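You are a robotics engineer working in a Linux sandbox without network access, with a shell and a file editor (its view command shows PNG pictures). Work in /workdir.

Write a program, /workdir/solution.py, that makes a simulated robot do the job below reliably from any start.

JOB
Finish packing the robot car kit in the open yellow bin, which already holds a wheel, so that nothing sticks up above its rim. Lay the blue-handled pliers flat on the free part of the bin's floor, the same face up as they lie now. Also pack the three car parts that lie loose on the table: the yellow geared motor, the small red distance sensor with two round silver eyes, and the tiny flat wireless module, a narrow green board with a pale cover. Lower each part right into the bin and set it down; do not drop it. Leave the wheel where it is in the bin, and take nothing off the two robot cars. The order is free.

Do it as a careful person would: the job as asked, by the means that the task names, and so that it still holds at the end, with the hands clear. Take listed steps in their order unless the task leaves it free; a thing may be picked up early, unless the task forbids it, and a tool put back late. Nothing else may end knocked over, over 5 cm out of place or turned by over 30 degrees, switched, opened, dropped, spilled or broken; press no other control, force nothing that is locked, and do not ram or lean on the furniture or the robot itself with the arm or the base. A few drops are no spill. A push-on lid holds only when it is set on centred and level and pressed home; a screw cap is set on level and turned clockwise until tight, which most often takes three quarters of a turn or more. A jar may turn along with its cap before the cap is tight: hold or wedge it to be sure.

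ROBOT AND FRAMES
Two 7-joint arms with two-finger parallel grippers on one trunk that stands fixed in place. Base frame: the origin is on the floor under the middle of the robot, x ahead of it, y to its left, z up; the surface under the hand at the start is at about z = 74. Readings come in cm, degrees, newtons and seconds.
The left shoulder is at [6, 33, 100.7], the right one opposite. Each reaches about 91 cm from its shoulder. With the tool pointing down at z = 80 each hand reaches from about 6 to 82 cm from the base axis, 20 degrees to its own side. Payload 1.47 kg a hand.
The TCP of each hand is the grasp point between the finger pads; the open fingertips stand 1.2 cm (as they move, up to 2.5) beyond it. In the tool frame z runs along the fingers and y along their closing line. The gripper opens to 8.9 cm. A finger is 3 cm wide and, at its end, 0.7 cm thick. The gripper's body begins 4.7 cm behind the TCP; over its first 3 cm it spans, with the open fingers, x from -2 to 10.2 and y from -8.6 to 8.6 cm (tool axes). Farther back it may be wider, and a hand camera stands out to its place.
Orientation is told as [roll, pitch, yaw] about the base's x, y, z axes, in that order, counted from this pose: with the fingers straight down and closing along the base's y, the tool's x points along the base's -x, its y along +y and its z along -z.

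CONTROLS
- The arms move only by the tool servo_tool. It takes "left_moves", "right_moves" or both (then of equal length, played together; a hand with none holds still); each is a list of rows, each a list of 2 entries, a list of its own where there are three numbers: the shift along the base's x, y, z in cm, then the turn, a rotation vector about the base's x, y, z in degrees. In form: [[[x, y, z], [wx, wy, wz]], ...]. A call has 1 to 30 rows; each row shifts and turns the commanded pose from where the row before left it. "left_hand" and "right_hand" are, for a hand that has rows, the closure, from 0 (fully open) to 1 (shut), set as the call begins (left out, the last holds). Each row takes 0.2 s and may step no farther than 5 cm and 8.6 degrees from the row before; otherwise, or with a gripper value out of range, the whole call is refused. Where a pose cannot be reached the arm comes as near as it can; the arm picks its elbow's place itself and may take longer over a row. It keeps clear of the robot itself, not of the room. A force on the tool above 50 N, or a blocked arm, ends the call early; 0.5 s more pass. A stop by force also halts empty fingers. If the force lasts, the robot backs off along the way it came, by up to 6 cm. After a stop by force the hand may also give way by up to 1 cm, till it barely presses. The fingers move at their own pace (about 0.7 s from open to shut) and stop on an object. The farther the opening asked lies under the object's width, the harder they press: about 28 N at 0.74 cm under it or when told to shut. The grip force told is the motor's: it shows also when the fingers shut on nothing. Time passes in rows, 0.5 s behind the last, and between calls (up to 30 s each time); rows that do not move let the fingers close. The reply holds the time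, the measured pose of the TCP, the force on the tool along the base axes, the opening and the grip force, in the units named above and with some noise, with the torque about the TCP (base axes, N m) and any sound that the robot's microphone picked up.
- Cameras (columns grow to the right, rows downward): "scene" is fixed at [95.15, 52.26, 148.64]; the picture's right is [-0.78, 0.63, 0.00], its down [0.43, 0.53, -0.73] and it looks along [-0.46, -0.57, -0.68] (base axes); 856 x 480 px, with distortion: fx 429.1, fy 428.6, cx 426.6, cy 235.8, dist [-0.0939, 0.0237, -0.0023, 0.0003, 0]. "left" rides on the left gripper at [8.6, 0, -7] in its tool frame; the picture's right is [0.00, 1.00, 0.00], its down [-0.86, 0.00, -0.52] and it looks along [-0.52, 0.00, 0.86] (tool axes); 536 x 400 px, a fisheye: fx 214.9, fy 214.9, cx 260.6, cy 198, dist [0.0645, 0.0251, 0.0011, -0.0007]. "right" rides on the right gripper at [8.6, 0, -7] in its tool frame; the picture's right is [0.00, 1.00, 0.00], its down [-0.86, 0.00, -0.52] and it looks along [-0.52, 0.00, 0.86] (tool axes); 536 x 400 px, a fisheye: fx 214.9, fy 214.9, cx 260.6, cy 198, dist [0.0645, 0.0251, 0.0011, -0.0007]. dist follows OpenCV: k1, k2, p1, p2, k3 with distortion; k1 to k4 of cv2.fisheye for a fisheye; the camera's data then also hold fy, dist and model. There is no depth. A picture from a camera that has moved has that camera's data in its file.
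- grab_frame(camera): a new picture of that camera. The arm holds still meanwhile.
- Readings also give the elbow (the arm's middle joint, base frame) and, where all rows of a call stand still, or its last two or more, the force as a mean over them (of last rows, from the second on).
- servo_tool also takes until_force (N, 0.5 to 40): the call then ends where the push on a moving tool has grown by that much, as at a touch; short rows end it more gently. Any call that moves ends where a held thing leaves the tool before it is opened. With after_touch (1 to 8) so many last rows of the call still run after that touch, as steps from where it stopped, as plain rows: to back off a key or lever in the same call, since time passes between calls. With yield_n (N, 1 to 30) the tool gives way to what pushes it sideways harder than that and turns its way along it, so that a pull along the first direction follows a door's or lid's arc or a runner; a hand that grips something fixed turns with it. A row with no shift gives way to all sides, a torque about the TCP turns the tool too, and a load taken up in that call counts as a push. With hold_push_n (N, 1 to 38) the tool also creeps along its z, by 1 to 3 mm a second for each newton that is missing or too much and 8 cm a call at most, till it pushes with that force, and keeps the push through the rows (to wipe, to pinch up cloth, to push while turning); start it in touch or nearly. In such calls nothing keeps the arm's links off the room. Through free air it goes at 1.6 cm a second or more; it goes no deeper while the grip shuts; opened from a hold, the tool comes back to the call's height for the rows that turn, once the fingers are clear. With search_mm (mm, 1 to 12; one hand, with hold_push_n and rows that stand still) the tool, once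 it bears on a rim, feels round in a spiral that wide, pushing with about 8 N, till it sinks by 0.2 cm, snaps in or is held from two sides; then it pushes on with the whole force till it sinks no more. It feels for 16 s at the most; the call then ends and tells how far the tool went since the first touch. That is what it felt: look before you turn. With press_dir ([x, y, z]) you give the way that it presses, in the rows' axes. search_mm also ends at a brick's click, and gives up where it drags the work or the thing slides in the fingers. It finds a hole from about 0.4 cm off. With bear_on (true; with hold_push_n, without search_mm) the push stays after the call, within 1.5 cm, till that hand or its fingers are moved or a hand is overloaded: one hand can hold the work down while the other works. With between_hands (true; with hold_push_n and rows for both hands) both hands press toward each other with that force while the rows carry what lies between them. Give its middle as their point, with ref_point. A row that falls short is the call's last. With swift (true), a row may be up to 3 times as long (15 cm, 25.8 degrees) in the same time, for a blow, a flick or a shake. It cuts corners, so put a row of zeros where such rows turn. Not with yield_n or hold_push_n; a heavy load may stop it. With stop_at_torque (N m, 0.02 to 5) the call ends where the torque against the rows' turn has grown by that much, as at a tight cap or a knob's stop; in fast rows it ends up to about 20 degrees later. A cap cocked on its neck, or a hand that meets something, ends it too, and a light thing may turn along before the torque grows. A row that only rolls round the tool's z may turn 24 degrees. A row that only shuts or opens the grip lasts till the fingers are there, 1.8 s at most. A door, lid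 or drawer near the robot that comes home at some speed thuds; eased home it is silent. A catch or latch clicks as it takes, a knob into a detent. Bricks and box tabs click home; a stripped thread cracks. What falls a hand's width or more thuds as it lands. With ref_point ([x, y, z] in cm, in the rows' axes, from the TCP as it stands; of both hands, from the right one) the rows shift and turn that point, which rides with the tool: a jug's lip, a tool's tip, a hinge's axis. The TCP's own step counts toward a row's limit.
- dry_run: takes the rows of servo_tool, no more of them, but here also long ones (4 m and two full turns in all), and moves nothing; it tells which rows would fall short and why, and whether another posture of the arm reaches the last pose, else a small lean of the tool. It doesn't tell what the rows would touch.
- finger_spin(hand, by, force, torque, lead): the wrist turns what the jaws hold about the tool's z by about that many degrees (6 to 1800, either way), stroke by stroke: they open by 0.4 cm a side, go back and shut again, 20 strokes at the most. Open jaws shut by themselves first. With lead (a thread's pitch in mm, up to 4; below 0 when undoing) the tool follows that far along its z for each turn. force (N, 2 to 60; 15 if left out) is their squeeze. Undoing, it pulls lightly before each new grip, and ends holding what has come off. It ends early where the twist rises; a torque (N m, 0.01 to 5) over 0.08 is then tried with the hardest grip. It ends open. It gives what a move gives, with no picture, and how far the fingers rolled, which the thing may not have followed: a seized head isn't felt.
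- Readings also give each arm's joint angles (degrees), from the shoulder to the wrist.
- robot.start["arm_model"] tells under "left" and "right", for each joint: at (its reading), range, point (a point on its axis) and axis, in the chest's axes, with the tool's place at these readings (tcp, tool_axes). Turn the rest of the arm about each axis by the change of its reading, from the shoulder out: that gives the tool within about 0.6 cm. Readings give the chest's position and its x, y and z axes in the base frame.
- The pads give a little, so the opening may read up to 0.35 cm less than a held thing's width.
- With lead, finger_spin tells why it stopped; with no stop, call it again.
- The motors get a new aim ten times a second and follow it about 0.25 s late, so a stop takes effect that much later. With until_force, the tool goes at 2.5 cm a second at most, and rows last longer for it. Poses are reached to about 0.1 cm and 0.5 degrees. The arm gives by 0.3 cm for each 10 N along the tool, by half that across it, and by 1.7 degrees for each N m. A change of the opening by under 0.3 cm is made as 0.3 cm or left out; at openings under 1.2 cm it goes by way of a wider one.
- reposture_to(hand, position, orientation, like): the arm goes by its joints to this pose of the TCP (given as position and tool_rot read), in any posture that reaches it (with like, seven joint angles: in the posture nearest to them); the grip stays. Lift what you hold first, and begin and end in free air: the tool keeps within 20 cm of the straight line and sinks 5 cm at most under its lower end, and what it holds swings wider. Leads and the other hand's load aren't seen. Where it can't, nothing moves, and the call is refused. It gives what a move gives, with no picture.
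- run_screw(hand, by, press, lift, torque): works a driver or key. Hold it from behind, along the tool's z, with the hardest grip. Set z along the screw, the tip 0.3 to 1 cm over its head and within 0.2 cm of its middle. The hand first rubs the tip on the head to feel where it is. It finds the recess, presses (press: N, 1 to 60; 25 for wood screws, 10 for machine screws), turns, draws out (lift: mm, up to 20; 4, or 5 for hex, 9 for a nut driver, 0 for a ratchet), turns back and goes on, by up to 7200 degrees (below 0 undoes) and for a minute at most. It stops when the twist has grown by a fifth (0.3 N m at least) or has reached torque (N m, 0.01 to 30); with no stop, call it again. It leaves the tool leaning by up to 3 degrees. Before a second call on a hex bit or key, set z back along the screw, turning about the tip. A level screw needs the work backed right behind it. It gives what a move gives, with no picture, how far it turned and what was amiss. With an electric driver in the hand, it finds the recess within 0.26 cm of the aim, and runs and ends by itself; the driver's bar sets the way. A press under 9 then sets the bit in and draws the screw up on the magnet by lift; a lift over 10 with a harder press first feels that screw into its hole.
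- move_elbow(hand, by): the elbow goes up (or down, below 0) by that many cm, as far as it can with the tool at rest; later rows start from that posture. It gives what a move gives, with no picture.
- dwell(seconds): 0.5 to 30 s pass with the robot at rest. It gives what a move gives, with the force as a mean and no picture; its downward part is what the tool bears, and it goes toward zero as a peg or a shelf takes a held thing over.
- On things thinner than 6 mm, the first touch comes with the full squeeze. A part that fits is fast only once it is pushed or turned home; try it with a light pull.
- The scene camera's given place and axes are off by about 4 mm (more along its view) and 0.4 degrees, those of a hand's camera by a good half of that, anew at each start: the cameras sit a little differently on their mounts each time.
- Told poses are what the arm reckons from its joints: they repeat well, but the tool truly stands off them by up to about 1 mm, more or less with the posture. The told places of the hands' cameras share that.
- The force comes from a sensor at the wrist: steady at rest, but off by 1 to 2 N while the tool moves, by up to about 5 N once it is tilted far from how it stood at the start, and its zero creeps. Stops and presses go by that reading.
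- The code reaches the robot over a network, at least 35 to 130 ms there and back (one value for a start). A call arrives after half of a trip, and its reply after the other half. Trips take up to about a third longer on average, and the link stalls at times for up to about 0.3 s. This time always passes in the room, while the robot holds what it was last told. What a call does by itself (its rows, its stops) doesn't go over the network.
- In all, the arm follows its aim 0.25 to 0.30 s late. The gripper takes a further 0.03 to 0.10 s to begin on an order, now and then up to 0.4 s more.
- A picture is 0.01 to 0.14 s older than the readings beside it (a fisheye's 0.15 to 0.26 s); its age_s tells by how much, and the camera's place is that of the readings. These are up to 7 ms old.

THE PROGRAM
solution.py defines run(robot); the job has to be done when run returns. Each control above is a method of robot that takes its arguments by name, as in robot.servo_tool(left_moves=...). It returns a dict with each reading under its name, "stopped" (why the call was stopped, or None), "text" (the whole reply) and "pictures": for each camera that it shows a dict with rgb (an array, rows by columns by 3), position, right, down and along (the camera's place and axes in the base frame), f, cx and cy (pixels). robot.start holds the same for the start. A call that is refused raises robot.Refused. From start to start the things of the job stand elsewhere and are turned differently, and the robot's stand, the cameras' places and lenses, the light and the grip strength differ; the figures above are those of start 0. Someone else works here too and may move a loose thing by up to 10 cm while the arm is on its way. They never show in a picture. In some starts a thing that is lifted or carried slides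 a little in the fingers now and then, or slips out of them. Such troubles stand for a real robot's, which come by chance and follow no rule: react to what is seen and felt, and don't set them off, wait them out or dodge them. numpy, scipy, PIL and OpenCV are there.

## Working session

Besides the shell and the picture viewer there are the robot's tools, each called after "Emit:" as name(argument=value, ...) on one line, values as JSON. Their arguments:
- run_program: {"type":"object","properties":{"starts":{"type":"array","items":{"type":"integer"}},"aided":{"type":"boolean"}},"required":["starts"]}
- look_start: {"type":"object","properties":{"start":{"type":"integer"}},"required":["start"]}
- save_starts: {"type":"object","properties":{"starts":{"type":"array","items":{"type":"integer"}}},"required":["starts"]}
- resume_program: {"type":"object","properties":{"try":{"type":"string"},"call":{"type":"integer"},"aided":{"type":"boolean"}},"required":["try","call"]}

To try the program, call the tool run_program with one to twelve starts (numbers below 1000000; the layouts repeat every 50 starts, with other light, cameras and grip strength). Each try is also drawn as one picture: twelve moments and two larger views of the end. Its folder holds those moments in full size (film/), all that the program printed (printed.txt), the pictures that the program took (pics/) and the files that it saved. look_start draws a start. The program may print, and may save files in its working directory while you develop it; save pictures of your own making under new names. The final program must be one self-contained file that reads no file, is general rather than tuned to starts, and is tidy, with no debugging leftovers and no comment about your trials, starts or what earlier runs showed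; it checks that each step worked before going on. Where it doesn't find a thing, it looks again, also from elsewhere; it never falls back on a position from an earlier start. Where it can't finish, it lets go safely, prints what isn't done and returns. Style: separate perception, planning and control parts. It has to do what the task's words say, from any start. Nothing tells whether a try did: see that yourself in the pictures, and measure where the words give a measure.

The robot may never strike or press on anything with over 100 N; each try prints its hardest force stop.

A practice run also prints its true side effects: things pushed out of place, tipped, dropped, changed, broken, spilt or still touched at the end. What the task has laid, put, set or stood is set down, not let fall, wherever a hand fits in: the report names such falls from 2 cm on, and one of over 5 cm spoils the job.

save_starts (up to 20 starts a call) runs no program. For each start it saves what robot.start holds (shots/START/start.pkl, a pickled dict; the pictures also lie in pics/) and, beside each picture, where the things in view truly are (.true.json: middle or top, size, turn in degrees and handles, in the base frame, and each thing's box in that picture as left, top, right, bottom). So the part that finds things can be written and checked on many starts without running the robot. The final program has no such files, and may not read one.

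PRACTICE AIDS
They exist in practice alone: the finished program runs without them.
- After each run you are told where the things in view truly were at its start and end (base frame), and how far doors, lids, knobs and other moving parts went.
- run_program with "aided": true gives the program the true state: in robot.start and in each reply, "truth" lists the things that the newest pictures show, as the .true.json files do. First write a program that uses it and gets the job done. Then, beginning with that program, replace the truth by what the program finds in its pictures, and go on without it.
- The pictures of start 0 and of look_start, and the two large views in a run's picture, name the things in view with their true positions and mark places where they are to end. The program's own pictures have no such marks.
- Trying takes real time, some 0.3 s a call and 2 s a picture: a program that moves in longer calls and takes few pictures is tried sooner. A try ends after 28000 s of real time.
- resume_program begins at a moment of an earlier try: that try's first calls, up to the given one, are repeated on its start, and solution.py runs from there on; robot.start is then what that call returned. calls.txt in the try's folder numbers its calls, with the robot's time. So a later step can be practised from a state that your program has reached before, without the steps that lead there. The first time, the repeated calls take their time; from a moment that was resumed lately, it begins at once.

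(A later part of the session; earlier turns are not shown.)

```bash
cd /workdir; cat src/h_control.py
```

```text
# ======================================================================================================
# Control
# ======================================================================================================

class Setback(Exception):
    """A step did not work out and has to be tried afresh."""


class DeadEnd(Setback):
    """A setback that trying again will not mend."""


class Link:
    """The robot and its newest readings."""

    def __init__(self, robot):
        self.robot = robot
        self.readings = robot.start

    def call(self, control, **arguments):
        try:
            self.readings = getattr(self.robot, control)(**arguments)
        except self.robot.Refused as refusal:
            raise Setback(f"{control} was refused: {refusal}") from refusal
        return self.readings["stopped"]


class Arm:
    """One arm with its gripper, its camera and what it holds."""
    STILL = [[0.0, 0.0, 0.0], [0.0, 0.0, 0.0]]
    CREEP = 0.08

    def __init__(self, link, name):
        self.link, self.name = link, name
        self.kinematics = Kinematics(link.robot.start, name)
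        self.first_picture = (link.robot.start["pictures"][name], self.pose, self.opening)
        self.camera = Camera(*self.first_picture[:2])
        self.side = np.sign(self.kinematics.shoulder[1])
        self.load = None

    def reading(self, key):
        return np.array(self.link.readings[f"{self.name}_{key}"], float)

    @property
    def pose(self):
        return Pose(self.reading("position"), tool_axes(*self.reading("tool_rot")[::-1]))

    @property
    def joints(self):
        return np.radians(self.reading("joint angles"))

    @property
    def opening(self):
        return float(np.clip(self.reading("grip_width"), 0.0, FULL_OPENING))

    @property
    def points(self):
        return self.load.points if self.load else hand_points(round(self.opening, 1))

    def call(self, control, **arguments):
        """Use a control and make sure that the load is still there afterwards."""
        stopped = self.link.call(control, **arguments)
        if self.load and stopped:
            self.link.call("dwell", seconds=0.8)
        if self.load and self.opening < 0.25:
            self.load = None
            raise Setback("it slipped out of the fingers")
        return stopped

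    def servo(self, rows, **options):
        for first in range(0, len(rows), 30):
            stopped = self.call("servo_tool", **{f"{self.name}_moves": rows[first:first + 30]}, **options)
            if stopped:
                return stopped
        return None

    def follow(self, poses, **options):
        """Go through closely spaced poses; tells why the move was cut short, if it was."""
        rows = [[(b.position - a.position).tolist(),
                 Rotation.from_matrix(b.axes @ a.axes.T).as_rotvec(degrees=True).tolist()]
                for a, b in zip([self.pose] + poses, poses)]
        return self.servo(rows, **options)

    def travel(self, poses, **options):
        """Go through closely spaced poses and check that the tool got to the last."""
        stopped = self.follow(poses, **options)
        if not stopped and not alike(self.pose, poses[-1], 0.25, 1.2) and alike(self.pose, poses[-1], 3.0, 15.0):
            stopped = self.follow(blend(self.pose, poses[-1], 1.0), **options)
        if stopped or not alike(self.pose, poses[-1], 0.5, 2.5):
            raise Setback(stopped or "the tool did not get to its pose")

    def move(self, pose, spacing=3.5, **options):
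        self.travel(blend(self.pose, pose, spacing), **options)

    def swing(self, pose):
        """Go to a pose high above the table by the joints, ending with the elbow up."""
        joints = self.kinematics.solve(pose)
        if joints is None:
            raise Setback("a pose is out of reach")
        stopped = self.call("reposture_to", hand=self.name, position=pose.position.tolist(),
                            orientation=tool_angles(pose.axes)[::-1].tolist(), like=np.degrees(joints).tolist())
        if stopped:
            raise Setback(stopped)

    def set_opening(self, opening):
        self.servo([self.STILL] * 2, **{f"{self.name}_hand": float(np.clip(1 - opening / FULL_OPENING, 0, 1))})

    def release(self, play):
        """Open the fingers by a little and return where that leaves the thing."""
        sighting, self.load = self.load.sighting(self.pose), None
        self.set_opening(self.opening + play)
        return sighting

    def feel_down(self, depth, force):
        """Creep down until something is touched; tells whether it was."""
        rows = [[[0.0, 0.0, -self.CREEP], [0.0, 0.0, 0.0]]] * int(np.ceil(depth / self.CREEP))
        return self.servo(rows, until_force=force) is not None

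    def picture(self):
        self.call("dwell", seconds=0.5)
        return self.link.robot.grab_frame(camera=self.name)["pictures"][self.name], self.pose, self.opening

    def look(self):
        return View(self.camera, *self.picture())

    def parking(self):
        return Pose(np.array([28.0, 45.0 * self.side, SAFE_Z + 10]), tool_axes(120 * self.side))


class Team:
    """Both arms. One at a time works over the table while the other waits at the side."""

    def __init__(self, robot):
        self.link = Link(robot)
        self.arms = {name: Arm(self.link, name) for name in ("left", "right")}
        self.active = None
        self.scene = None

    def rise(self, arm):
        """Take the hand up to where it can swing freely."""
        if lowest(arm.pose, arm.points) < SAFE_Z - 0.6:
            top = self.scene and way_up(arm.kinematics, self.scene.obstacle_field(), arm.pose, arm.points, SAFE_Z)
            arm.move(top or at_height(arm.pose, arm.points, SAFE_Z))

    def park(self, arm):
        if not alike(arm.pose, arm.parking(), 2.0):
            self.rise(arm)
            arm.swing(arm.parking())

    def withdraw(self):
        for arm in self.arms.values():
            try:
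                self.park(arm)
            except Setback as setback:
                print(f"The {arm.name} hand did not get clear: {setback}")

    def bring(self, arm, pose, opening):
        """Bring an empty hand to a pose high above the table."""
        for other in self.arms.values():
            if other is not arm:
                self.park(other)
        self.active = arm
        self.rise(arm)
        if abs(arm.opening - opening) > 0.3:
            arm.set_opening(opening)
        arm.swing(pose)

    def picture_from(self, arm, place, tilts):
        """A picture with the camera high above the table, or None where the arm cannot get there."""
        pose = viewpoint(arm.kinematics, arm.camera.mount, np.r_[place[:2], TABLE_Z], tilts)
        if pose is None:
            return None
        try:
            self.bring(arm, pose, FULL_OPENING)
        except Setback:
            return None
        return arm.picture()

    def low_picture_from(self, arm, place):
        """A slanting picture from low over the table, or None where there is no room for that."""
        poses = low_viewpoint(arm.kinematics, arm.camera.mount, self.scene.obstacle_field(), np.r_[place[:2], TABLE_Z])
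        if poses is None:
            return None
        try:
            self.bring(arm, poses[0], NARROW_OPENING)
            arm.move(poses[1])
        except Setback:
            return None
        return arm.picture()

    def nearest_arm(self, place):
        return min(self.arms.values(),
                   key=lambda arm: np.linalg.norm(place - arm.kinematics.shoulder) - 8 * (arm is self.active))


class Scout:
    """Takes the pictures and keeps the scene up to date."""
    SEEN = 0.48
    SEEN_IN_BIN = 0.42

    def __init__(self, team):
        self.team = team
        self.matchers = {kind: Matcher(kind) for kind in KINDS}
        self.bin_matchers = {kind: BinMatcher(kind) for kind in KINDS}
        self.scene = None

    def sweep(self, arm, shift=0.0):
        """Pictures of this arm's half of the table."""
        for x, y in ((42, 37), (63, 37), (84, 37), (84, 12), (63, 12), (42, 12)):
            picture = self.team.picture_from(arm, [x, (y + shift) * arm.side], (15, 0, 31) if x < 50 else (31, 40))
            if picture is not None:
                yield picture

    def first_views(self, arm):
        """Views of this arm's half of the table, whose pictures also serve to calibrate its camera."""
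        pictures = [arm.first_picture, *self.sweep(arm)]
        arm.camera.calibrate([picture for picture, _, _ in pictures])
        return [View(arm.camera, *picture) for picture in pictures]

    def survey(self):
        """Find the bin and the things, and map the free room."""
        arms = self.team.arms.values()
        views = [view for arm in arms for view in self.first_views(arm)]
        bin_pose = find_bin(views)
        for shift in (-8.0, 8.0):
            if bin_pose is None:
                views = [view for arm in arms for view in self.look_over(arm, shift)]
                bin_pose = find_bin(views)
        if bin_pose is None:
            raise DeadEnd("the bin is not to be seen")
        self.scene = self.team.scene = Scene(bin_pose, find_wheel(views, bin_pose))
        for kind in KINDS:
            self.note(self.sightings(kind, views), kind.sure)
        for view in views:
            self.map(view)

    def sightings(self, kind, views, expected=None, in_shade=False):
        """Where on the table the views may show a thing, best first; in the bin, if it is expected there."""
        in_bin = expected and self.scene.in_bin(expected.position)
        matcher = (self.bin_matchers if in_bin else self.matchers)[kind]

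        def allowed(place):
            if in_bin:
                return self.scene.on_bin_floor(place)
            return not self.scene.in_bin(place) and (not expected or np.linalg.norm(place - expected.position) < 16)

        if expected:
            x, y, yaw = *expected.position[:2], bearing(expected.axes[:, 0])
            return matcher.search(views, allowed, [kind.resting(x, y, yaw, roll, matcher.LEVEL) for roll in kind.rolls])
        hints = ShadeMatcher().hints(views, allowed) if in_shade and kind is MODULE else []
        return matcher.search(views, allowed, hints)

    def note(self, sightings, least):
        """Enter the best of the sightings in the scene if it scores high enough; tells whether it did."""
        if not sightings or sightings[0].score < least:
            return False
        self.scene.loose[sightings[0].kind] = sightings[0]
        return True

    def recognise(self, kind, views, expected):
        """Enter a thing if the views show it about where it is expected or, beyond doubt, a little way off."""
        def near(sighting):
            return alike(sighting.pose, expected, 3.0, ANY_ANGLE)

        found = [sighting for sighting in self.sightings(kind, views, expected)
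                 if near(sighting) or sighting.score >= kind.sure]
        found.sort(key=lambda sighting: -sighting.score - 0.1 * near(sighting) - 0.06 * alike(sighting.pose, expected))
        return self.note(found, self.SEEN)

    def map(self, view):
        in_sight = [sighting for kind, sighting in self.scene.loose.items()
                    if self.matchers[kind].scores(view, [sighting.pose])[0][0] > 0.4]
        self.scene.clutter.carve(view, in_sight, self.scene.bin_pose)

    def look_over(self, arm, shift=0.0):
        return (View(arm.camera, *picture) for picture in self.sweep(arm, shift))

    def look_into_bin(self):
        """Views from above the bin, one at a time."""
        for offset in ((0, -4), (0, 4), (0, -11), (6, -2)):
            picture = self.team.picture_from(self.team.active, self.scene.bin_pose.apply([*offset, 0]), (31, 15, 0))
            if picture is not None:
                yield View(self.team.active.camera, *picture)

    def look_around(self, place):
        """Views from above and about a place, one at a time."""
        arm = self.team.nearest_arm(place)
        axes = turn(bearing(place - arm.kinematics.shoulder))
        for offset in ((0, 0), (6, 9), (6, -9), (-10, 8), (-10, -8), (12, 0)):
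            picture = self.team.picture_from(arm, place + axes @ [*offset, 0], (31, 45, 15, 0))
            if picture is not None:
                view = View(arm.camera, *picture)
                self.map(view)
                yield view

    def look_low(self, places):
        """Views from low over those of the places where there is room, one at a time."""
        for place in places:
            arm = self.team.nearest_arm(place)
            picture = self.team.low_picture_from(arm, place)
            if picture is not None:
                view = View(arm.camera, *picture)
                self.map(view)
                yield view

    def look_closely(self, place):
        """Low views of a place from the sides that face the robot."""
        axes = turn(bearing(place - self.team.nearest_arm(place).kinematics.shoulder))
        offsets = ((-15, 0), (-11, 8), (-11, -8), (-9, 0), (-5, 5), (-5, -5))
        return self.look_low(place + axes @ [*offset, 0] for offset in offsets)

    def look_under(self):
        """Low views of the edges of the tall clutter, which may hide something."""
        places = lattice(steps(40, -40, 10), steps(50, 80, 10), [TABLE_Z])[:, [1, 0, 2]]
        return self.look_low(places[self.scene.clutter.distances(self.scene.bin_pose)(places + [14, 0, 8]) < 1.0])

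    def locate(self, kind):
        """Look for a thing until sure of it: where it was last, all over the table, under the clutter's edges,
        and at last closely at each of the likeliest places."""
        last = self.scene.loose.get(kind)
        if last and last.score:
            return
        views = list(itertools.islice(self.look_around(last.pose.position), 3)) if last else []
        if views and self.recognise(kind, views, last.pose):
            return
        for arm in sorted(self.team.arms.values(), key=lambda arm: arm is not self.team.active):
            views += self.look_over(arm)
            if self.note(self.sightings(kind, views), kind.sure):
                return
        views += self.look_under()
        likely = []
        for sighting in self.sightings(kind, views, in_shade=True):
            if self.note([sighting], kind.sure):
                return
            if len(likely) < 3 and all(np.linalg.norm(sighting.pose.position - place) > 5 for place in likely):
                likely.append(sighting.pose.position)
        for place in likely:
            views += itertools.islice(self.look_closely(place), 4)
        if not self.note(self.sightings(kind, views, in_shade=True), 0.95 * kind.sure):
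            raise DeadEnd("it is not to be seen")

    def watch(self, place):
        """A function that tells how far the clutter about a place has been pushed since the start."""
        robot = self.team.link.robot
        watch = Watch(robot.start["pictures"]["scene"], self.scene, place)
< truncated lines 348-352 >
...ng(arm.pose).pose)
        if found.score > self.SEEN:
            arm.load = replace(arm.load, held=arm.pose.inverse() @ found.pose)

    def measure_over_bin(self, arm):
        """Measure the bin afresh from just above it, and the held thing too if it has clearly slid."""
        view, carried = arm.look(), arm.load.sighting(arm.pose)
        bin_pose = refit_bin(view, self.scene.bin_pose, carried)
        if bin_pose is None:
            raise Setback("the bin is not where it was")
        self.scene.bin_pose = bin_pose
        found = self.bin_matchers[carried.kind].refine([view], carried.pose)
        slide = found.pose.position - carried.pose.position
        if found.score > 0.65 and np.linalg.norm(slide) > 0.9:
            arm.load = replace(arm.load, held=arm.pose.inverse() @ carried.pose.shifted(slide))

    def see_in_bin(self, kind, views):
        """Enter where in the bin the views show a thing; tells whether they do."""
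        scene = self.scene
        expected = scene.bin_pose @ scene.packed[kind] if kind in scene.packed else scene.bin_pose
        found = self.sightings(kind, views, expected)
        if not found or found[0].score < self.SEEN_IN_BIN:
            return False
        scene.packed[kind] = scene.bin_pose.inverse() @ found[0].pose
        return True

    def confirm(self, kind):
        """Look into the bin for a thing that has left the hand, and note what has to be taken up again."""
        scene, views = self.scene, []
        scene.loose.pop(kind, None)
        for view in self.look_into_bin():
            views.append(view)
            if self.see_in_bin(kind, views):
                for other in [other for other in scene.packed if other is not kind]:
                    self.see_in_bin(other, views)
                if kind is PLIERS and not scene.lies_clear(kind):
                    scene.loose[kind] = Sighting(kind, scene.bin_pose @ scene.packed[kind], 1.0)
                return
        if kind in scene.packed:
            if self.note(self.sightings(kind, list(self.look_over(self.team.active))), kind.sure):
                del scene.packed[kind]
            else:
                print(f"{kind.name}: it was set down in the bin, but is not to be seen there")


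class Packer:
    """Handles one thing at a time: picks it up, carries it and sets it down."""
    TRIES = 6
    HARMLESS_PUSH = 1.3

    def __init__(self, team, scout):
        self.team, self.scout, self.scene = team, scout, scout.scene
        self.shunned = {kind: [] for kind in KINDS}
        self.strokes = []

    @property
    def chains(self):
        return {name: arm.kinematics for name, arm in self.team.arms.items()}

    def plan(self, kind):
        """Plan a pick, looking at the thing's surroundings from more sides while they seem tight; None if they are."""
        self.scout.locate(kind)
        place = self.scene.loose[kind].pose.position
        from_above, from_low = self.scout.look_around(place), self.scout.look_closely(place)
        for views, bearable in ((from_above, 1.2), (from_above, 1.2), (from_low, 4.0), (from_low, 4.0), ((), np.inf)):
            plan = plan_pick(self.scene, self.scene.loose[kind], self.chains, self.team.active.name, self.shunned[kind])
            if plan is not None and plan.strain + (plan.target is None) * REGRASP_COST <= bearable:
                return plan
            list(itertools.islice(views, 3))
        return None

    def close_in(self, arm, plan):
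        """Bring the hand to the stand-off and return the thing's pose as seen from there."""
        grasp, kind = plan.grasp, plan.grasp.kind
        expected = self.scene.loose[kind].pose
        self.team.bring(arm, plan.entry, grasp.opening)
        arm.move(grasp.approach(expected)[0])
        view = arm.look()
        self.scene.guess(kind, expected)
        seen = self.scout.recognise(kind, [view], expected)
        if not seen or not alike(self.scene.loose[kind].pose, expected, 1.5, 15.0):
            raise Setback("it does not lie as it did")
        self.scout.map(view)
        thing = self.scene.loose[kind].pose
        if grasp_room(grasp, thing, self.scene.obstacle_field(kind)) < 0.1:
            raise Setback("the hand has no room there")
        return thing

    def pinch(self, arm, grasp, thing):
        """Go down until the fingertips touch the surface, then close on the thing and lift it a little."""
        approach, tool = grasp.approach(thing), grasp.tool_pose(thing)
        try:
            arm.move(approach[0])
            arm.move(approach[-1], 0.5, until_force=5.0)
            touched = arm.feel_down(LAST_DESCENT + 1.0, 2.5)
            if not touched or arm.pose.position[2] > tool.position[2] + 0.3:
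                raise Setback("the fingertips did not meet the surface where it should be")
            growth = (tip_reach(grasp.site.width) - tip_reach(grasp.opening)) * -tool.axes[2, 2]
            arm.servo([[[0.0, 0.0, 0.1 + max(growth, 0.0)], [0.0, 0.0, 0.0]]])
            arm.set_opening(0.0)
            if abs(arm.opening - grasp.site.width) > 0.55:
                raise Setback(f"the fingers closed to {arm.opening:.1f} cm")
        except Setback:
            self.scene.guess(grasp.kind, thing)
            arm.set_opening(max(grasp.opening, arm.opening + RELEASE_PLAY))
            arm.travel(through([arm.pose, arm.pose.shifted(UP * LAST_DESCENT), approach[0]], 1.0))
            raise
        load = grasp.load(thing)
        held = arm.pose.inverse() @ tool @ load.held
        arm.load = replace(load, held=held.shifted([0, -held.apply(grasp.site.point)[1], 0]), width=arm.opening)
        del self.scene.loose[grasp.kind]
        self.scene.packed.pop(grasp.kind, None)
        raised = arm.pose.shifted(UP * 0.4)
        arm.travel(through([arm.pose, raised, lift_off(self.scene.obstacle_field(), arm.load, raised)], 1.0))

    def carry(self, arm, goal):
        poses = plan_carry(self.scene, arm.kinematics, arm.load, arm.pose, arm.joints, goal)
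        if poses is not None:
            arm.travel(poses)
            return
        top = way_up(arm.kinematics, self.scene.obstacle_field(), goal, arm.points, SAFE_Z)
        if top is None:
            raise Setback("there is no clear way to carry it")
        self.team.rise(arm)
        arm.swing(top)
        if arm.load.site.free_side:
            arm.travel(through([arm.pose, arm.load.cradled(top), top]))
        arm.move(goal, 3.0)

    def lower(self, arm, pose, depth):
        """Lower the load until it bears on something. If that is not near the pose, take it up again."""
        start = arm.pose
        touched = (arm.follow(blend(start, pose.shifted(UP * 1.2), 0.5), until_force=5.0)
                   or arm.feel_down(1.2 + depth, 3.0))
        if touched and arm.pose.position[2] < pose.position[2] + 1.3:
            return True
        arm.move(start, 2.0)
        return False

    def stow(self, arm, plan):
        """Carry the load into the bin, set it down and take the hand out."""
        self.carry(arm, over_bin(self.scene.bin_pose @ plan.target, arm.points))
        shunned = []
        for _ in range(3):
            self.scout.measure_over_bin(arm)
            target = plan_set_down(self.scene, arm.kinematics, arm.load, arm.pose, plan.level, shunned)
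            if target is None:
                break
            pose = self.scene.bin_pose @ target
            if not alike(arm.pose, over_bin(pose, arm.points), 3.0, 20.0):
                self.carry(arm, over_bin(pose, arm.points))
            arm.move(over_bin(pose, arm.points))
            if self.lower(arm, pose, plan.level + 0.8):
                sighting = arm.release(RELEASE_PLAY)
                self.scene.packed[sighting.kind] = self.scene.bin_pose.inverse() @ sighting.pose
                arm.move(over_bin(arm.pose, arm.points), 1.0)
                return
            shunned.append(target)
        raise Setback("it could not be set down in the bin")

    def put_on_table(self, arm, tool, next_grasp=None):
        """Set the load down at an open place near the given tool pose, where it can be taken anew."""
        pose = open_place(self.scene, arm.kinematics, arm.load, tool, next_grasp)
        if pose is None:
            raise Setback("there is no open place for it")
        self.carry(arm, pose.shifted(UP * 4.0))
        if not self.lower(arm, pose, 1.2):
            raise Setback("it did not come to rest on the table")
        sighting = arm.release(2.0)
        self.scene.guess(sighting.kind, sighting.pose)
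        arm.move(arm.pose.shifted(UP * 0.5 - arm.pose.axes[:, 2] * STAND_OFF), 2.0)

    def let_go(self, arm, tool):
        """Get rid of the load without letting it fall: on the open table, turned as it lay or as it is held now,
        else on whatever is below."""
        turned = turn(tool_angles(arm.pose.axes)[0] - tool_angles(tool.axes)[0]) @ tool.axes
        for near in (tool, Pose(arm.pose.position, turned)):
            if arm.load:
                with contextlib.suppress(Setback):
                    self.put_on_table(arm, near)
        if arm.load:
            start = arm.pose
            arm.follow(blend(start, at_height(start, arm.points, TABLE_Z - 1.0), 0.3), until_force=3.0)
            arm.release(RELEASE_PLAY)
            arm.move(start, 2.0)

    def reach_in(self, arm, poses, place):
        """Go through poses in short steps, and back again if the clutter about the place starts to move along."""
        pushed = self.scout.watch(place)
        limit = max(self.HARMLESS_PUSH, pushed() + 0.4)
        way = [arm.pose] + through([arm.pose] + poses, 0.35)
        for index in range(1, len(way), 2):
            try:
                arm.travel(way[index:index + 2], until_force=6.0)
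                if pushed() > limit:
                    raise Setback("they push the clutter along")
            except Setback:
                arm.travel(through([arm.pose] + way[index - 1::-1], 0.4))
                raise

    def rake(self, arm, stroke):
        """Make a stroke with the held pliers. They give a little in the fingers as their jaws meet the table."""
        self.carry(arm, stroke.tool_legs(arm.load)[0][0].shifted(UP * 2.5))
        self.scout.measure_load(arm)
        legs = stroke.tool_legs(arm.load)
        start = legs[0][0]
        arm.move(start.shifted(UP * 1.5))
        arm.follow(blend(arm.pose, start.shifted(-0.6 * UP), 0.15), until_force=4.0)
        lift = UP * (arm.pose.position[2] + 0.12 - start.position[2])
        going, leaving = ([tool.shifted(lift) for tool in leg] for leg in legs)
        self.strokes.append(stroke)
        self.scene.guess(stroke.thing.kind, stroke.thing.pose)
        try:
            self.reach_in(arm, going, stroke.thing.pose.position)
            self.scene.guess(stroke.thing.kind, stroke.track[-1])
            arm.travel(through([arm.pose] + leaving, 0.4), until_force=6.0)
        finally:
            arm.move(arm.pose.shifted(UP * 2.0))

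    def handle(self, plan, use):
        """Pick a thing up and use it. If it is still in the fingers afterwards, it goes back on the table."""
        arm, kind = self.team.arms[plan.hand], plan.grasp.kind
        before = self.scene.loose[kind]
        try:
            self.pinch(arm, plan.grasp, self.close_in(arm, plan))
            use(arm)
        except Setback as setback:
            print(f"{kind.name}: {setback}")
            if alike(self.scene.loose.get(kind, before).pose, before.pose, 1.5, 15.0):
                self.shunned[kind].append(plan.grasp)
        if arm.load:
            self.let_go(arm, plan.grasp.tool_pose(before.pose))
        if kind in self.scene.packed or kind not in self.scene.loose:
            self.scout.confirm(kind)

    def take(self, plan):
        """One go at a thing, which ends in the bin or at a better place on the table."""
        self.handle(plan, lambda arm: plan.target and self.stow(arm, plan))

    def pack_neighbours(self, kind):
        """Pack the parts that lie near a thing, as far as the hand has room at them."""
        place = self.scene.loose[kind].pose.position
        for other, sighting in list(self.scene.loose.items()):
            if other not in (kind, PLIERS) and np.linalg.norm(sighting.pose.position - place) < 25:
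                plan = self.plan(other)
                if plan is not None:
                    self.take(plan)

    def lay_ready(self, grasp, course):
        """Lay the pliers along a course at a place where the hand has room for a grasp."""
        plan = self.plan(PLIERS)
        if plan is not None:
            pliers = Pose(self.scene.loose[PLIERS].pose.position, turn(course))
            self.handle(plan, lambda arm: self.put_on_table(arm, pliers @ arm.load.held.inverse(), grasp))

    def make_room(self, kind):
        """A plan to pick a thing up. While the hand has no room at it, it is raked out with the pliers."""
        for _ in range(self.TRIES):
            plan = self.plan(kind)
            if plan is not None:
                return plan
            pushed = self.scout.watch(self.scene.loose[kind].pose.position)
            if kind is PLIERS or PLIERS in self.scene.packed or pushed() > self.HARMLESS_PUSH + 1.0:
                break
            self.pack_neighbours(kind)
            self.scout.locate(PLIERS)
            sighting = self.scene.loose[kind]
            pick, stroke = plan_rake(self.scene, sighting, self.chains, self.shunned[PLIERS], self.strokes)
            if pick is None:
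                break
            if pick.entry is None:
                self.lay_ready(pick.grasp, stroke.course)
            else:
                self.handle(pick, functools.partial(self.rake, stroke=stroke))
        raise DeadEnd("there is no room for the hand at it")

    def pack(self, kind):
        self.take(self.make_room(kind))
        return self.scene.done(kind)

    def persist(self, step, kind):
        """Repeat a step until it tells that it is done, or the thing is packed."""
        for _ in range(self.TRIES):
            try:
                if self.scene.done(kind) or step(kind):
                    return
            except Setback as setback:
                print(f"{kind.name}: {setback}")
                if isinstance(setback, DeadEnd):
                    return

    def pack_all(self):
        """The pliers may be needed as a rake, so the parts that go in after them are checked for room first."""
        for kind in KINDS[KINDS.index(PLIERS) + 1:]:
            self.persist(self.make_room, kind)
        for kind in KINDS:
            self.persist(self.pack, kind)


def run(robot):
    team = Team(robot)
    scout = Scout(team)
    try:
        scout.survey()
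        Packer(team, scout).pack_all()
    except Setback as setback:
        print(f"Stopped: {setback}")
    team.withdraw()
    left = [kind.name for kind in KINDS if not (scout.scene and scout.scene.done(kind))]
    print("Not done: " + ", ".join(left) if left else "Everything is packed.")
```

```bash
cd /workdir; cat src/g_plan.py | sed -n 1,420p
```

```text
# ======================================================================================================
# Planning
# ======================================================================================================

SAFE_Z = TABLE_Z + 26.0
STAND_OFF = 7.0
TIP_GAP = 0.1
LAST_DESCENT = 0.6
RELEASE_PLAY = 0.6
ARM_RADIUS = 6.0
REGRASP_COST = 2.0
LEVELS = (FLOOR_HEIGHT, 1.1, 2.2, 3.1)
CRADLE_ROLL = 22.0
NARROW_OPENING = 1.5
LEAST_ROOM = 0.25
EASY_REACHES = (58.0, 48.0)


def lowest(pose, points):
    return pose.apply(points)[:, 2].min()


def at_height(pose, points, height):
    """The pose raised or lowered so that the lowest of the points is at that height."""
    return pose.shifted(UP * (height - lowest(pose, points)))


def blend(start, end, spacing, extra_yaw=0.0):
    """Poses from start (left out) to end along a straight line, with the tool's angles changing evenly."""
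    first = tool_angles(start.axes)
    change = wrap(tool_angles(end.axes) - first) + [extra_yaw, 0, 0]
    count = int(np.ceil(max(np.linalg.norm(end.position - start.position) / spacing, np.abs(change).sum() / 8.0, 1)))
    return [Pose(start.position + share * (end.position - start.position), tool_axes(*(first + share * change)))
            for share in np.arange(1, count + 1) / count]


def through(poses, spacing=3.0):
    return [pose for start, end in zip(poses, poses[1:]) if not alike(start, end, 0.05, 0.3)
            for pose in blend(start, end, spacing)]


def clearance(obstacles, poses, points):
    return float(obstacles(np.array([pose.apply(points) for pose in poses])).min())


def reaches(kinematics, obstacles, pose):
    """Whether the arm gets to the pose with its forearm clear of everything."""
    joints = kinematics.solve(pose)
    if joints is None:
        return False
    links = polyline(kinematics.forward(joints)[1][3:], 4.0)
    return links[:, 2].min() > TABLE_Z + ARM_RADIUS + 1 and obstacles(links).min() > ARM_RADIUS


def way_up(kinematics, obstacles, pose, points, height):
    """A pose at that height which a straight, clear line from the given pose leads to, or None."""
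    top = at_height(pose, points, max(height, lowest(pose, points)))
    home = bearing(kinematics.shoulder - pose.position)
    back = -pose.axes[:, 2] * (top.position[2] - pose.position[2]) / max(-pose.axes[2, 2], 0.3) * [1, 1, 0]
    shifts = [0 * back, 0.5 * back, back]
    shifts += [pull * heading(home + side) for pull in (2.5, 5, 10, 16, 24) for side in (0, 40, -40)]
    rooms = {}
    for share, enough in ((1.0, 1.5), (0.6, 0.7)):
        needed = np.clip(share * clearance(obstacles, [pose], points) - 0.3, 0.05, enough)
        for number, end in enumerate(map(top.shifted, shifts)):
            if number not in rooms:
                rooms[number] = clearance(obstacles, blend(pose, end, 1.5), points)
            if rooms[number] > needed:
                if reaches(kinematics, obstacles, end):
                    return end
                rooms[number] = -np.inf
    return None


def viewpoint(kinematics, mount, place, tilts, height=SAFE_Z):
    """A pose with the hand that high and its camera over the place, or as near to it as the arm reaches."""
    outward = bearing(place - kinematics.shoulder)
    for pull, tilt in itertools.product((0, 3, 6, 9, 12, -4, -8), tilts):
        axes = tool_axes(outward + 180, tilt)
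        pose = Pose(place - pull * heading(outward) - axes @ mount.position, axes)
        pose = at_height(pose, hand_points(FULL_OPENING), height)
        if kinematics.solve(pose.shifted(heading(outward))) is not None and kinematics.solve(pose) is not None:
            return pose
    return None


def low_viewpoint(kinematics, mount, obstacles, place):
    """A slanting pose as low over the place as there is room for, with a pose high above that leads to it; or None."""
    points = hand_points(NARROW_OPENING)
    for height in (4.0, 7.0, 11.0, 16.0):
        pose = viewpoint(kinematics, mount, place, (45,), TABLE_Z + height)
        if pose is not None and clearance(obstacles, [pose], points) > 2.0 and reaches(kinematics, obstacles, pose):
            entry = way_up(kinematics, obstacles, pose, points, SAFE_Z)
            if entry is not None:
                return entry, pose
    return None


@dataclass
class Load:
    """A thing in the fingers: its pose in the tool frame, and its own axis that pointed up as it lay."""
    kind: Kind
    site: Site
    held: Pose
    width: float
    up: np.ndarray

    @property
    def points(self):
        return np.vstack([hand_points(round(self.width, 1)), self.held.apply(self.kind.points(0.9))])

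    def sighting(self, tool):
        return Sighting(self.kind, tool @ self.held, 0.0)

    def free_side_rise(self, tool):
        return np.degrees(np.arcsin((tool.axes @ self.held.axes @ self.site.free_side)[2]))

    def cradled(self, tool, rise=CRADLE_ROLL):
        """The tool rolled so that gravity draws the pliers shut."""
        if self.site.free_side is None:
            return tool
        length = np.cross(tool.axes @ self.held.axes @ self.site.free_side, UP)
        roll = length / np.linalg.norm(length) * (rise - self.free_side_rise(tool))
        return Pose(tool.position, Rotation.from_rotvec(roll, degrees=True).as_matrix() @ tool.axes)


@dataclass
class Grasp:
    """A way to pinch a thing: at which site, from which side and how the tool is turned there."""
    kind: Kind
    site: Site
    flip: int
    skew: float
    tilt: float
    lean: float
    play: float

    @property
    def opening(self):
        skew, height = np.radians(abs(self.skew)), np.ptp(self.kind.points(20.0)[:, 2]) + 0.2
        pad_length = min(3.0, 2 * height / max(abs(np.sin(np.radians(2 * self.tilt))), 0.01))
        return min(self.site.width / np.cos(skew) + pad_length * np.tan(skew) + 2 * self.play, FULL_OPENING)

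    def tool_pose(self, thing):
        """Fingertips just above the surface, with the low part of the pads about the site."""
        corners = thing.apply(self.kind.points(20.0))
        axes = tool_axes(bearing(thing.axes @ self.site.across) + 90 * self.flip + self.skew, self.tilt, self.lean)
        tip = tip_reach(self.site.width)
        pad = lattice(steps(-1.5, 1.5, 0.25), [0], steps(tip - 3, tip, 0.1)) @ axes.T
        middle = pad[pad[:, 2] - pad[:, 2].min() < np.ptp(corners[:, 2]) - 0.2].mean(0)
        tips = lattice([-1.5, 1.5], np.array([-1, 1]) * (self.opening / 2 + 0.7), [tip])
        return at_height(Pose(thing.apply(self.site.point) - middle, axes), tips, corners[:, 2].min() + TIP_GAP)

    def load(self, thing):
        """How the thing sits in the fingers once the pads have squared it up."""
        local = self.tool_pose(thing).inverse() @ thing
        point, across = local.apply(self.site.point), local.axes @ self.site.across
        if self.kind is not PLIERS:
            axes = Rotation.align_vectors([[0, np.sign(across[1]), 0]], [across])[0].as_matrix() @ local.axes
            local = Pose(point - axes @ self.site.point, axes)
        up = np.eye(3)[np.argmax(np.abs(thing.axes[2]))]
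        up = up * np.sign(thing.axes[2] @ up)
        return Load(self.kind, self.site, local.shifted([0, -point[1], 0]), self.site.width, up)

    def approach(self, thing):
        """The tool's poses along its fingers, from the stand-off down to where its last, vertical descent begins."""
        low = self.tool_pose(thing).shifted(UP * LAST_DESCENT)
        return [low.shifted(-low.axes[:, 2] * back) for back in steps(STAND_OFF, 0.0, 1.2)]

    def same_way(self, other):
        return self.site is other.site and self.flip == other.flip and abs(self.tilt - other.tilt) < 15

    def awkwardness(self):
        return (self.site.cost + (self.tilt / 25) ** 2 * 0.5 + abs(self.skew) / 20 + abs(self.lean) / 30
                + 0.6 * (1.0 - self.play) * (self.kind is not PLIERS))


def grasp_choices(kind, thing):
    """All ways to pinch a thing. Pads that meet it much aslant would squeeze it out."""
    for site in kind.sites:
        slant = np.degrees(np.arcsin(np.clip((thing.axes @ site.across)[2], -1, 1)))
        lengthwise = site.width > 3
        skews = (0,) if kind is PLIERS else (0, -10, 10, -18, 18) if lengthwise else (0, -15, 15, -30, 30, -42, 42)
        tilts = (0, -10, 10, -20, 20, -30, 30, 40, 48, 55, 61)
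        leans = (0,) if kind is MODULE or lengthwise else (0, -10, 10, -20, 20)
        plays = (0.55,) if kind is PLIERS else (1.0, 0.5)
        for flip, skew, tilt, lean, play in itertools.product((1, -1), skews, tilts, leans, plays):
            if abs(slant + flip * lean) < 28 and not (skew and lean):
                yield Grasp(kind, site, flip, skew, tilt, lean, play)


def grasp_room(grasp, thing, obstacles):
    """The least clearance of the hand on its way down to the grasp."""
    pose = grasp.tool_pose(thing)
    if lowest(pose, BODY_POINTS) < TABLE_Z + 0.8:
        return -1.0
    return clearance(obstacles, grasp.approach(thing) + [pose], hand_points(round(grasp.opening, 1)))


def crowding(room):
    return 2.4 * max(0.0, 1.2 - room) ** 2 + 0.25 * max(0.0, 3.0 - room)


class FloorPlan:
    """Finds where in the bin, and with the hand turned how, a held thing can be set down from above."""
    CELL = 0.25
    LOW = np.array([-24.0, -28.0, 0.0])
    HIGH = np.array([24.0, 28.0, 14.0])

    def __init__(self, scene, kind, slack=0.0):
        self.kind, self.slack = kind, slack
        axes = [steps(low, high, self.CELL) for low, high in zip(self.LOW, self.HIGH)]
        places = lattice(axes[0], axes[1], [0]).reshape(len(axes[0]), -1, 3)
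        fixed, packed = scene.prisms(places, kind)
        values = np.minimum(prism_distances(fixed, axes[2]), 1.6 * prism_distances(packed, axes[2]))
        self.values, self.strides = values.ravel(), np.array(values.strides) // values.itemsize
        self.mirror = np.array([1.0 if scene.wheel[0] >= 0 else -1.0, 1.0])
        self.last = all(other is kind or other in scene.packed for other in KINDS)
        self.shuffle = np.random.default_rng(0).permutation
        self.hand_spots = {}
        self.spots = lattice(steps(-6, 6, 0.25), steps(-10, 9, 0.25), [0])

    def cells(self, points):
        return np.round((points - self.LOW) / self.CELL).astype(int)

    def narrow(self, points, spots, room):
        """Those of the spots where points about the TCP stay clear, and by how much."""
        cells = self.shuffle(self.cells(points[points[:, 2] < self.HIGH[2]]) @ self.strides)
        shifts = np.round(spots / self.CELL).astype(int) @ self.strides
        for group in np.split(cells, [12, 48, 160]):
            if len(group) and len(spots):
                room = np.minimum(room, self.values[shifts[:, None] + group].min(1))
                clear = room > 0.3 - 0.2 * self.slack
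                spots, shifts, room = spots[clear], shifts[clear], room[clear]
        return spots, room

    def room_for_hand(self, opening, tilt, lean, level):
        """For each yaw that fits at all: its rotation, the spots and the clearance at each."""
        key = (opening, tilt, lean, level)
        if key not in self.hand_spots:
            hand = hand_points(opening)
            points = at_height(Pose(np.zeros(3), tool_axes(0, tilt, lean)), hand, level).apply(hand)
            fits = [(rotation, *self.narrow(points @ rotation.T, self.spots, np.inf))
                    for rotation in map(turn, range(0, 360, 10))]
            self.hand_spots[key] = [fit for fit in fits if len(fit[1])]
        return self.hand_spots[key]

    def hindrance(self, points, spots):
        """For each spot, how much a thing with these points about it is in the way of those still to come."""
        if self.last:
            return 0.0
        points, spots = points[:, :2] * self.mirror, spots[:, :2] * self.mirror
        middle = (points.min(0) + points.max(0)) / 2
        if self.kind is PLIERS:
            return 0.7 * np.maximum(0, spots[:, 0] + points[points[:, 1] < middle[1], 0].max() - self.kind.slot[0])
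        return np.abs(spots + middle - self.kind.slot) @ [0.3, 0.5]

    def options(self, load, level):
        """Tool poses at touch-down in the bin's frame with their costs, cheapest first."""
        thing, corners = load.held.apply(self.kind.points(0.9)), load.held.apply(self.kind.points(20.0))
        opening = round(min(load.width + RELEASE_PLAY, FULL_OPENING), 1)
        points, up = np.vstack([thing, hand_points(opening)]), load.held.axes @ load.up
        underside = corners - np.outer(corners @ up - (corners @ up).min(), up)
        found = []
        for tilt, lean in itertools.product(range(-20, 41, 5), range(-25, 26, 5)):
            pose = at_height(Pose(np.zeros(3), tool_axes(0, tilt, lean)), points, level)
            fall = pose.apply(underside)[:, 2].max() - level
            if fall > 1.5 + 0.3 * self.slack or (pose.axes @ up)[2] < np.cos(np.radians(22 + 4 * self.slack)):
                continue
            if load.site.free_side and load.free_side_rise(pose) < 8.0 - 2.0 * self.slack:
                continue
            for rotation, spots, room in self.room_for_hand(opening, tilt, lean, level):
                turned = Pose(np.zeros(3), rotation) @ pose
                spots, room = self.narrow(turned.apply(thing), spots, room)
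                if len(spots):
                    costs = (5.0 * np.maximum(0, 0.85 - room) ** 2 + 0.25 * np.maximum(0, 1.5 - room) + 0.4 * fall ** 2
                             + self.hindrance(turned.apply(corners), spots))
                    found.append((float(costs.min()), turned.shifted(spots[np.argmin(costs)])))
        return sorted(found, key=lambda item: item[0])


def over_bin(pose, points):
    return at_height(pose, points, TABLE_Z + RIM_HEIGHT + 2.5)


def first_reachable(kinematics, obstacles, bin_pose, options, points):
    for cost, pose in options[:40]:
        if all(reaches(kinematics, obstacles, step) for step in (bin_pose @ pose, over_bin(bin_pose @ pose, points))):
            return cost, pose
    return np.inf, None


@dataclass
class Plan:
    """Which hand takes a thing and how; without a target in the bin it first brings it out into the open."""
    hand: str
    grasp: Grasp
    entry: Pose
    target: Pose
    level: float
    cost: float
    strain: float


def clear_grasps(grasps, thing, obstacles, shunned):
    """Those of the grasps that leave the hand room, with their costs, cheapest first."""
    queue = [(grasp.awkwardness() + 1.5 * sum(map(grasp.same_way, shunned)), number, False, grasp)
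             for number, grasp in enumerate(grasps)]
    heapq.heapify(queue)
    while queue:
        cost, number, checked, grasp = heapq.heappop(queue)
        if checked:
            yield cost, grasp
        elif (room := grasp_room(grasp, thing, obstacles)) > LEAST_ROOM:
            heapq.heappush(queue, (cost + crowding(room), number, True, grasp))


def way_in(kinematics, obstacles, grasp, thing):
    """The high pose from which an arm comes down to a grasp, or None if it cannot get there and lift the thing."""
    tool, stand_off, load = grasp.tool_pose(thing), grasp.approach(thing)[0], grasp.load(thing)
    outward = heading(bearing(thing.position - kinematics.shoulder))
    if not all(reaches(kinematics, obstacles, pose) for pose in (tool.shifted(outward), stand_off)):
        return None
    if way_up(kinematics, obstacles, lift_off(obstacles, load, tool), load.points, SAFE_Z) is None:
        return None
    return way_up(kinematics, obstacles, stand_off, hand_points(round(grasp.opening, 1)), SAFE_Z)


def plain_set_down(floor, thing):
    """The level in the bin (its floor, if there is room) and the cost of setting down from a plain grasp."""
    grasps = [grasp for grasp in grasp_choices(floor.kind, thing)
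              if grasp.awkwardness() < 0.1 and grasp.tilt >= 0]
    for level in LEVELS:
        costs = [cost for grasp in grasps for cost, _ in floor.options(grasp.load(thing), level)[:1]]
        if costs:
            return level, min(costs)
    return FLOOR_HEIGHT, 5.0


def plan_pick(scene, sighting, arms, last_hand, shunned):
    """The cheapest clear and reachable grasp, counting what it leaves for setting the thing down."""
    kind, thing = sighting.kind, sighting.pose
    obstacles, floor = scene.obstacle_field(kind), FloorPlan(scene, kind)
    level, plain_cost = plain_set_down(floor, thing)
    best, options = None, {}
    for cost, grasp in clear_grasps(grasp_choices(kind, thing), thing, obstacles, shunned):
        if best is not None and (cost + plain_cost - 0.9 >= best.cost or len(options) >= 60):
            break
        key = (id(grasp.site), grasp.flip, grasp.tilt, grasp.lean)
        if key in options:
            continue
        load = grasp.load(thing)
        for hand, kinematics in arms.items():
            entry = way_in(kinematics, obstacles, grasp, thing)
            if entry is None:
                continue
            if key not in options:
                options[key] = floor.options(load, level)
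            place_cost, target = first_reachable(kinematics, obstacles, scene.bin_pose, options[key], load.points)
            if place_cost > plain_cost + REGRASP_COST:
                place_cost, target = plain_cost + REGRASP_COST, None
            stretch = np.linalg.norm((thing.position - kinematics.shoulder)[:2])
            total = cost + place_cost + 0.005 * stretch + 0.05 * (hand != last_hand)
            if best is None or total < best.cost:
                best = Plan(hand, grasp, entry, target, level, total, cost)
    return best


def plan_set_down(scene, kinematics, load, tool, level, shunned):
    """The best tool pose at touch-down in the bin's frame, rather one that turns the tool little, or None."""
    def bother(pose):
        return angle_between(pose.axes, axes) / 200 + sum(alike(pose, other, 2.0, 40.0) for other in shunned)

    axes = (scene.bin_pose.inverse() @ tool).axes
    options = [(cost + bother(pose), pose) for cost, pose in FloorPlan(scene, load.kind, 1.0).options(load, level)]
    options.sort(key=lambda item: item[0])
    return first_reachable(kinematics, scene.obstacle_field(), scene.bin_pose, options, load.points)[1]


def lift_off(obstacles, load, tool):
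    """Where to lift a load first: straight up or, where there is more room that way, back along the fingers."""
    def tightness(end):
        return sum(np.maximum(0, 1.5 - obstacles(pose.apply(load.points))).sum() for pose in blend(tool, end, 1.0))

    ends = [tool.shifted(5.0 * (1 - share) * UP - share * STAND_OFF * tool.axes[:, 2]) for share in (0.0, 0.5, 1.0)]
    return min(ends, key=tightness)


def crossings(shoulder, load, start, end):
    """Ways between two poses at one height: direct, or turning the upright tool at either end or within easy reach."""
    def upright(place, pose):
        tool = load.cradled(Pose(place, tool_axes(tool_angles(pose.axes)[0])))
        return at_height(tool, load.points, lowest(start, load.points))

    outward = heading(bearing((start.position + end.position) / 2 - shoulder))
    hubs = [end.position, start.position] + [shoulder + reach * outward for reach in EASY_REACHES]
    legs = [(load.cradled(start), load.cradled(end)), (start, load.cradled(end))]
    legs += [(upright(place, start), upright(place, end)) for place in hubs]
    for first, last in legs:
        short = wrap(tool_angles(last.axes)[0] - tool_angles(first.axes)[0])
        for extra_yaw in (0.0, -360.0 * np.sign(short)):
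            yield through([start, first]) + blend(first, last, 3.0, extra_yaw) + through([last, end])


def plan_carry(scene, kinematics, load, tool, joints, goal):
    """Closely spaced poses on the lowest clear way to the goal, rather one with room for a load that sags; or None."""
    obstacles, points = scene.obstacle_field(), load.points
    least = max(lowest(goal, points), min(lowest(tool, points), SAFE_Z))
    for needed, height in itertools.product((4.0, 1.5), steps(least, max(least, SAFE_Z), 3.0)):
        start, end = (way_up(kinematics, obstacles, pose, points, height) for pose in (tool, goal))
        if start is None or end is None:
            continue
        for crossing in crossings(kinematics.shoulder, load, start, end):
            poses = through([tool, start]) + crossing + through([end, goal])
            if clearance(obstacles, crossing, points) > needed and kinematics.tracks(joints, poses):
                return poses
    return None
```

```bash
cd /workdir; grep -n "" runs/047_start4487/calls.txt | sed -n 215,300p | cut -d: -f2- | tr '\n' ';'; echo; cat runs/047_start4487/printed.txt | tail -20 | cut -c1-300; ls runs/047_start4487/pics | wc -l; ls runs/047_start4487/pics | sed -n 100,200p | tr '\n' ' '
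```

```text
215 441.0 s dwell;216 441.1 s grab_frame;217 442.2 s servo_tool;218 445.8 s servo_tool;219 445.9 s grab_frame;220 447.8 s servo_tool;221 447.9 s grab_frame;222 449.7 s servo_tool;223 449.8 s grab_frame;224 450.8 s servo_tool;225 450.9 s grab_frame;226 451.9 s servo_tool;227 452.0 s grab_frame;228 453.1 s servo_tool;229 453.2 s grab_frame;230 454.2 s servo_tool;231 454.3 s grab_frame;232 455.3 s servo_tool;233 455.4 s grab_frame;234 456.5 s servo_tool;235 456.6 s grab_frame;236 457.6 s servo_tool;237 457.7 s grab_frame;238 458.7 s servo_tool;239 458.8 s grab_frame;240 459.8 s servo_tool;241 459.9 s grab_frame;242 461.0 s servo_tool;243 461.0 s grab_frame;244 462.1 s servo_tool;245 462.2 s grab_frame;246 463.2 s servo_tool;247 463.3 s grab_frame;248 464.4 s servo_tool;249 464.5 s grab_frame;250 466.3 s servo_tool;251 466.4 s grab_frame;252 467.7 s servo_tool;253 467.8 s grab_frame;254 468.8 s servo_tool;255 468.9 s grab_frame;256 470.0 s servo_tool;257 470.0 s grab_frame;258 471.1 s servo_tool;259 471.2 s grab_frame;260 472.4 s servo_tool;261 472.4 s grab_frame;262 473.5 s servo_tool;263 473.6 s grab_frame;264 474.6 s servo_tool;265 474.7 s grab_frame;266 475.8 s servo_tool;267 475.8 s grab_frame;268 476.9 s servo_tool;269 477.0 s grab_frame;270 478.8 s servo_tool;271 478.9 s grab_frame;272 480.0 s servo_tool;273 480.0 s grab_frame;274 486.7 s servo_tool;275 493.3 s servo_tool;276 496.7 s servo_tool;277 497.7 s servo_tool;278 497.9 s grab_frame;279 499.0 s dwell;280 499.1 s grab_frame;281 506.3 s servo_tool;282 508.2 s servo_tool;283 511.3 s servo_tool;284 512.7 s dwell;285 514.1 s servo_tool;286 515.5 s servo_tool;287 517.8 s servo_tool;288 522.4 s reposture_to;289 525.0 s reposture_to;290 526.0 s dwell;291 526.1 s grab_frame;292 528.3 s reposture_to;293 529.4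 s dwell;294 529.5 s grab_frame;295 531.6 s reposture_to;296 532.7 s dwell;297 532.8 s grab_frame;298 540.2 s reposture_to;299 541.3 s dwell;300 541.4 s grab_frame;
234
214_left.png 220_left.json 220_left.png 221_scene.json 221_scene.png 226_left.json 226_left.png 229_left.json 229_left.png 232_left.json 232_left.png 239_right.json 239_right.png 249_right.json 249_right.png 252_scene.json 252_scene.png 254_scene.json 254_scene.png 256_scene.json 256_scene.png 258_scene.json 258_scene.png 260_scene.json 260_scene.png 262_scene.json 262_scene.png 264_scene.json 264_scene.png 266_scene.json 266_scene.png 268_scene.json 268_scene.png 270_scene.json 270_scene.png 272_scene.json 272_scene.png 274_scene.json 274_scene.png 276_scene.json 276_scene.png 278_scene.json 278_scene.png 280_scene.json 280_scene.png 282_scene.json 282_scene.png 284_scene.json 284_scene.png 286_scene.json 286_scene.png 288_scene.json 288_scene.png 290_scene.json 290_scene.png 292_scene.json 292_scene.png 294_scene.json 294_scene.png 296_scene.json 296_scene.png 298_scene.json 298_scene.png 300_scene.json 300_scene.png 302_scene.json 302_scene.png 304_scene.json 304_scene.png 306_scene.json 306_scene.png 311_scene.json 311_scene.png 313_right.json 313_right.png 325_left.json 325_left.png 328_left.json 328_left.png 331_left.json 331_left.png 334_left.json 334_left.png 337_left.json 337_left.png 340_left.json 340_left.png 344_left.json 344_left.png 347_left.json 347_left.png 350_left.json 350_left.png 355_left.json 355_left.png 361_left.json 361_left.png 366_left.json 366_left.png 371_left.json 371_left.png 
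```

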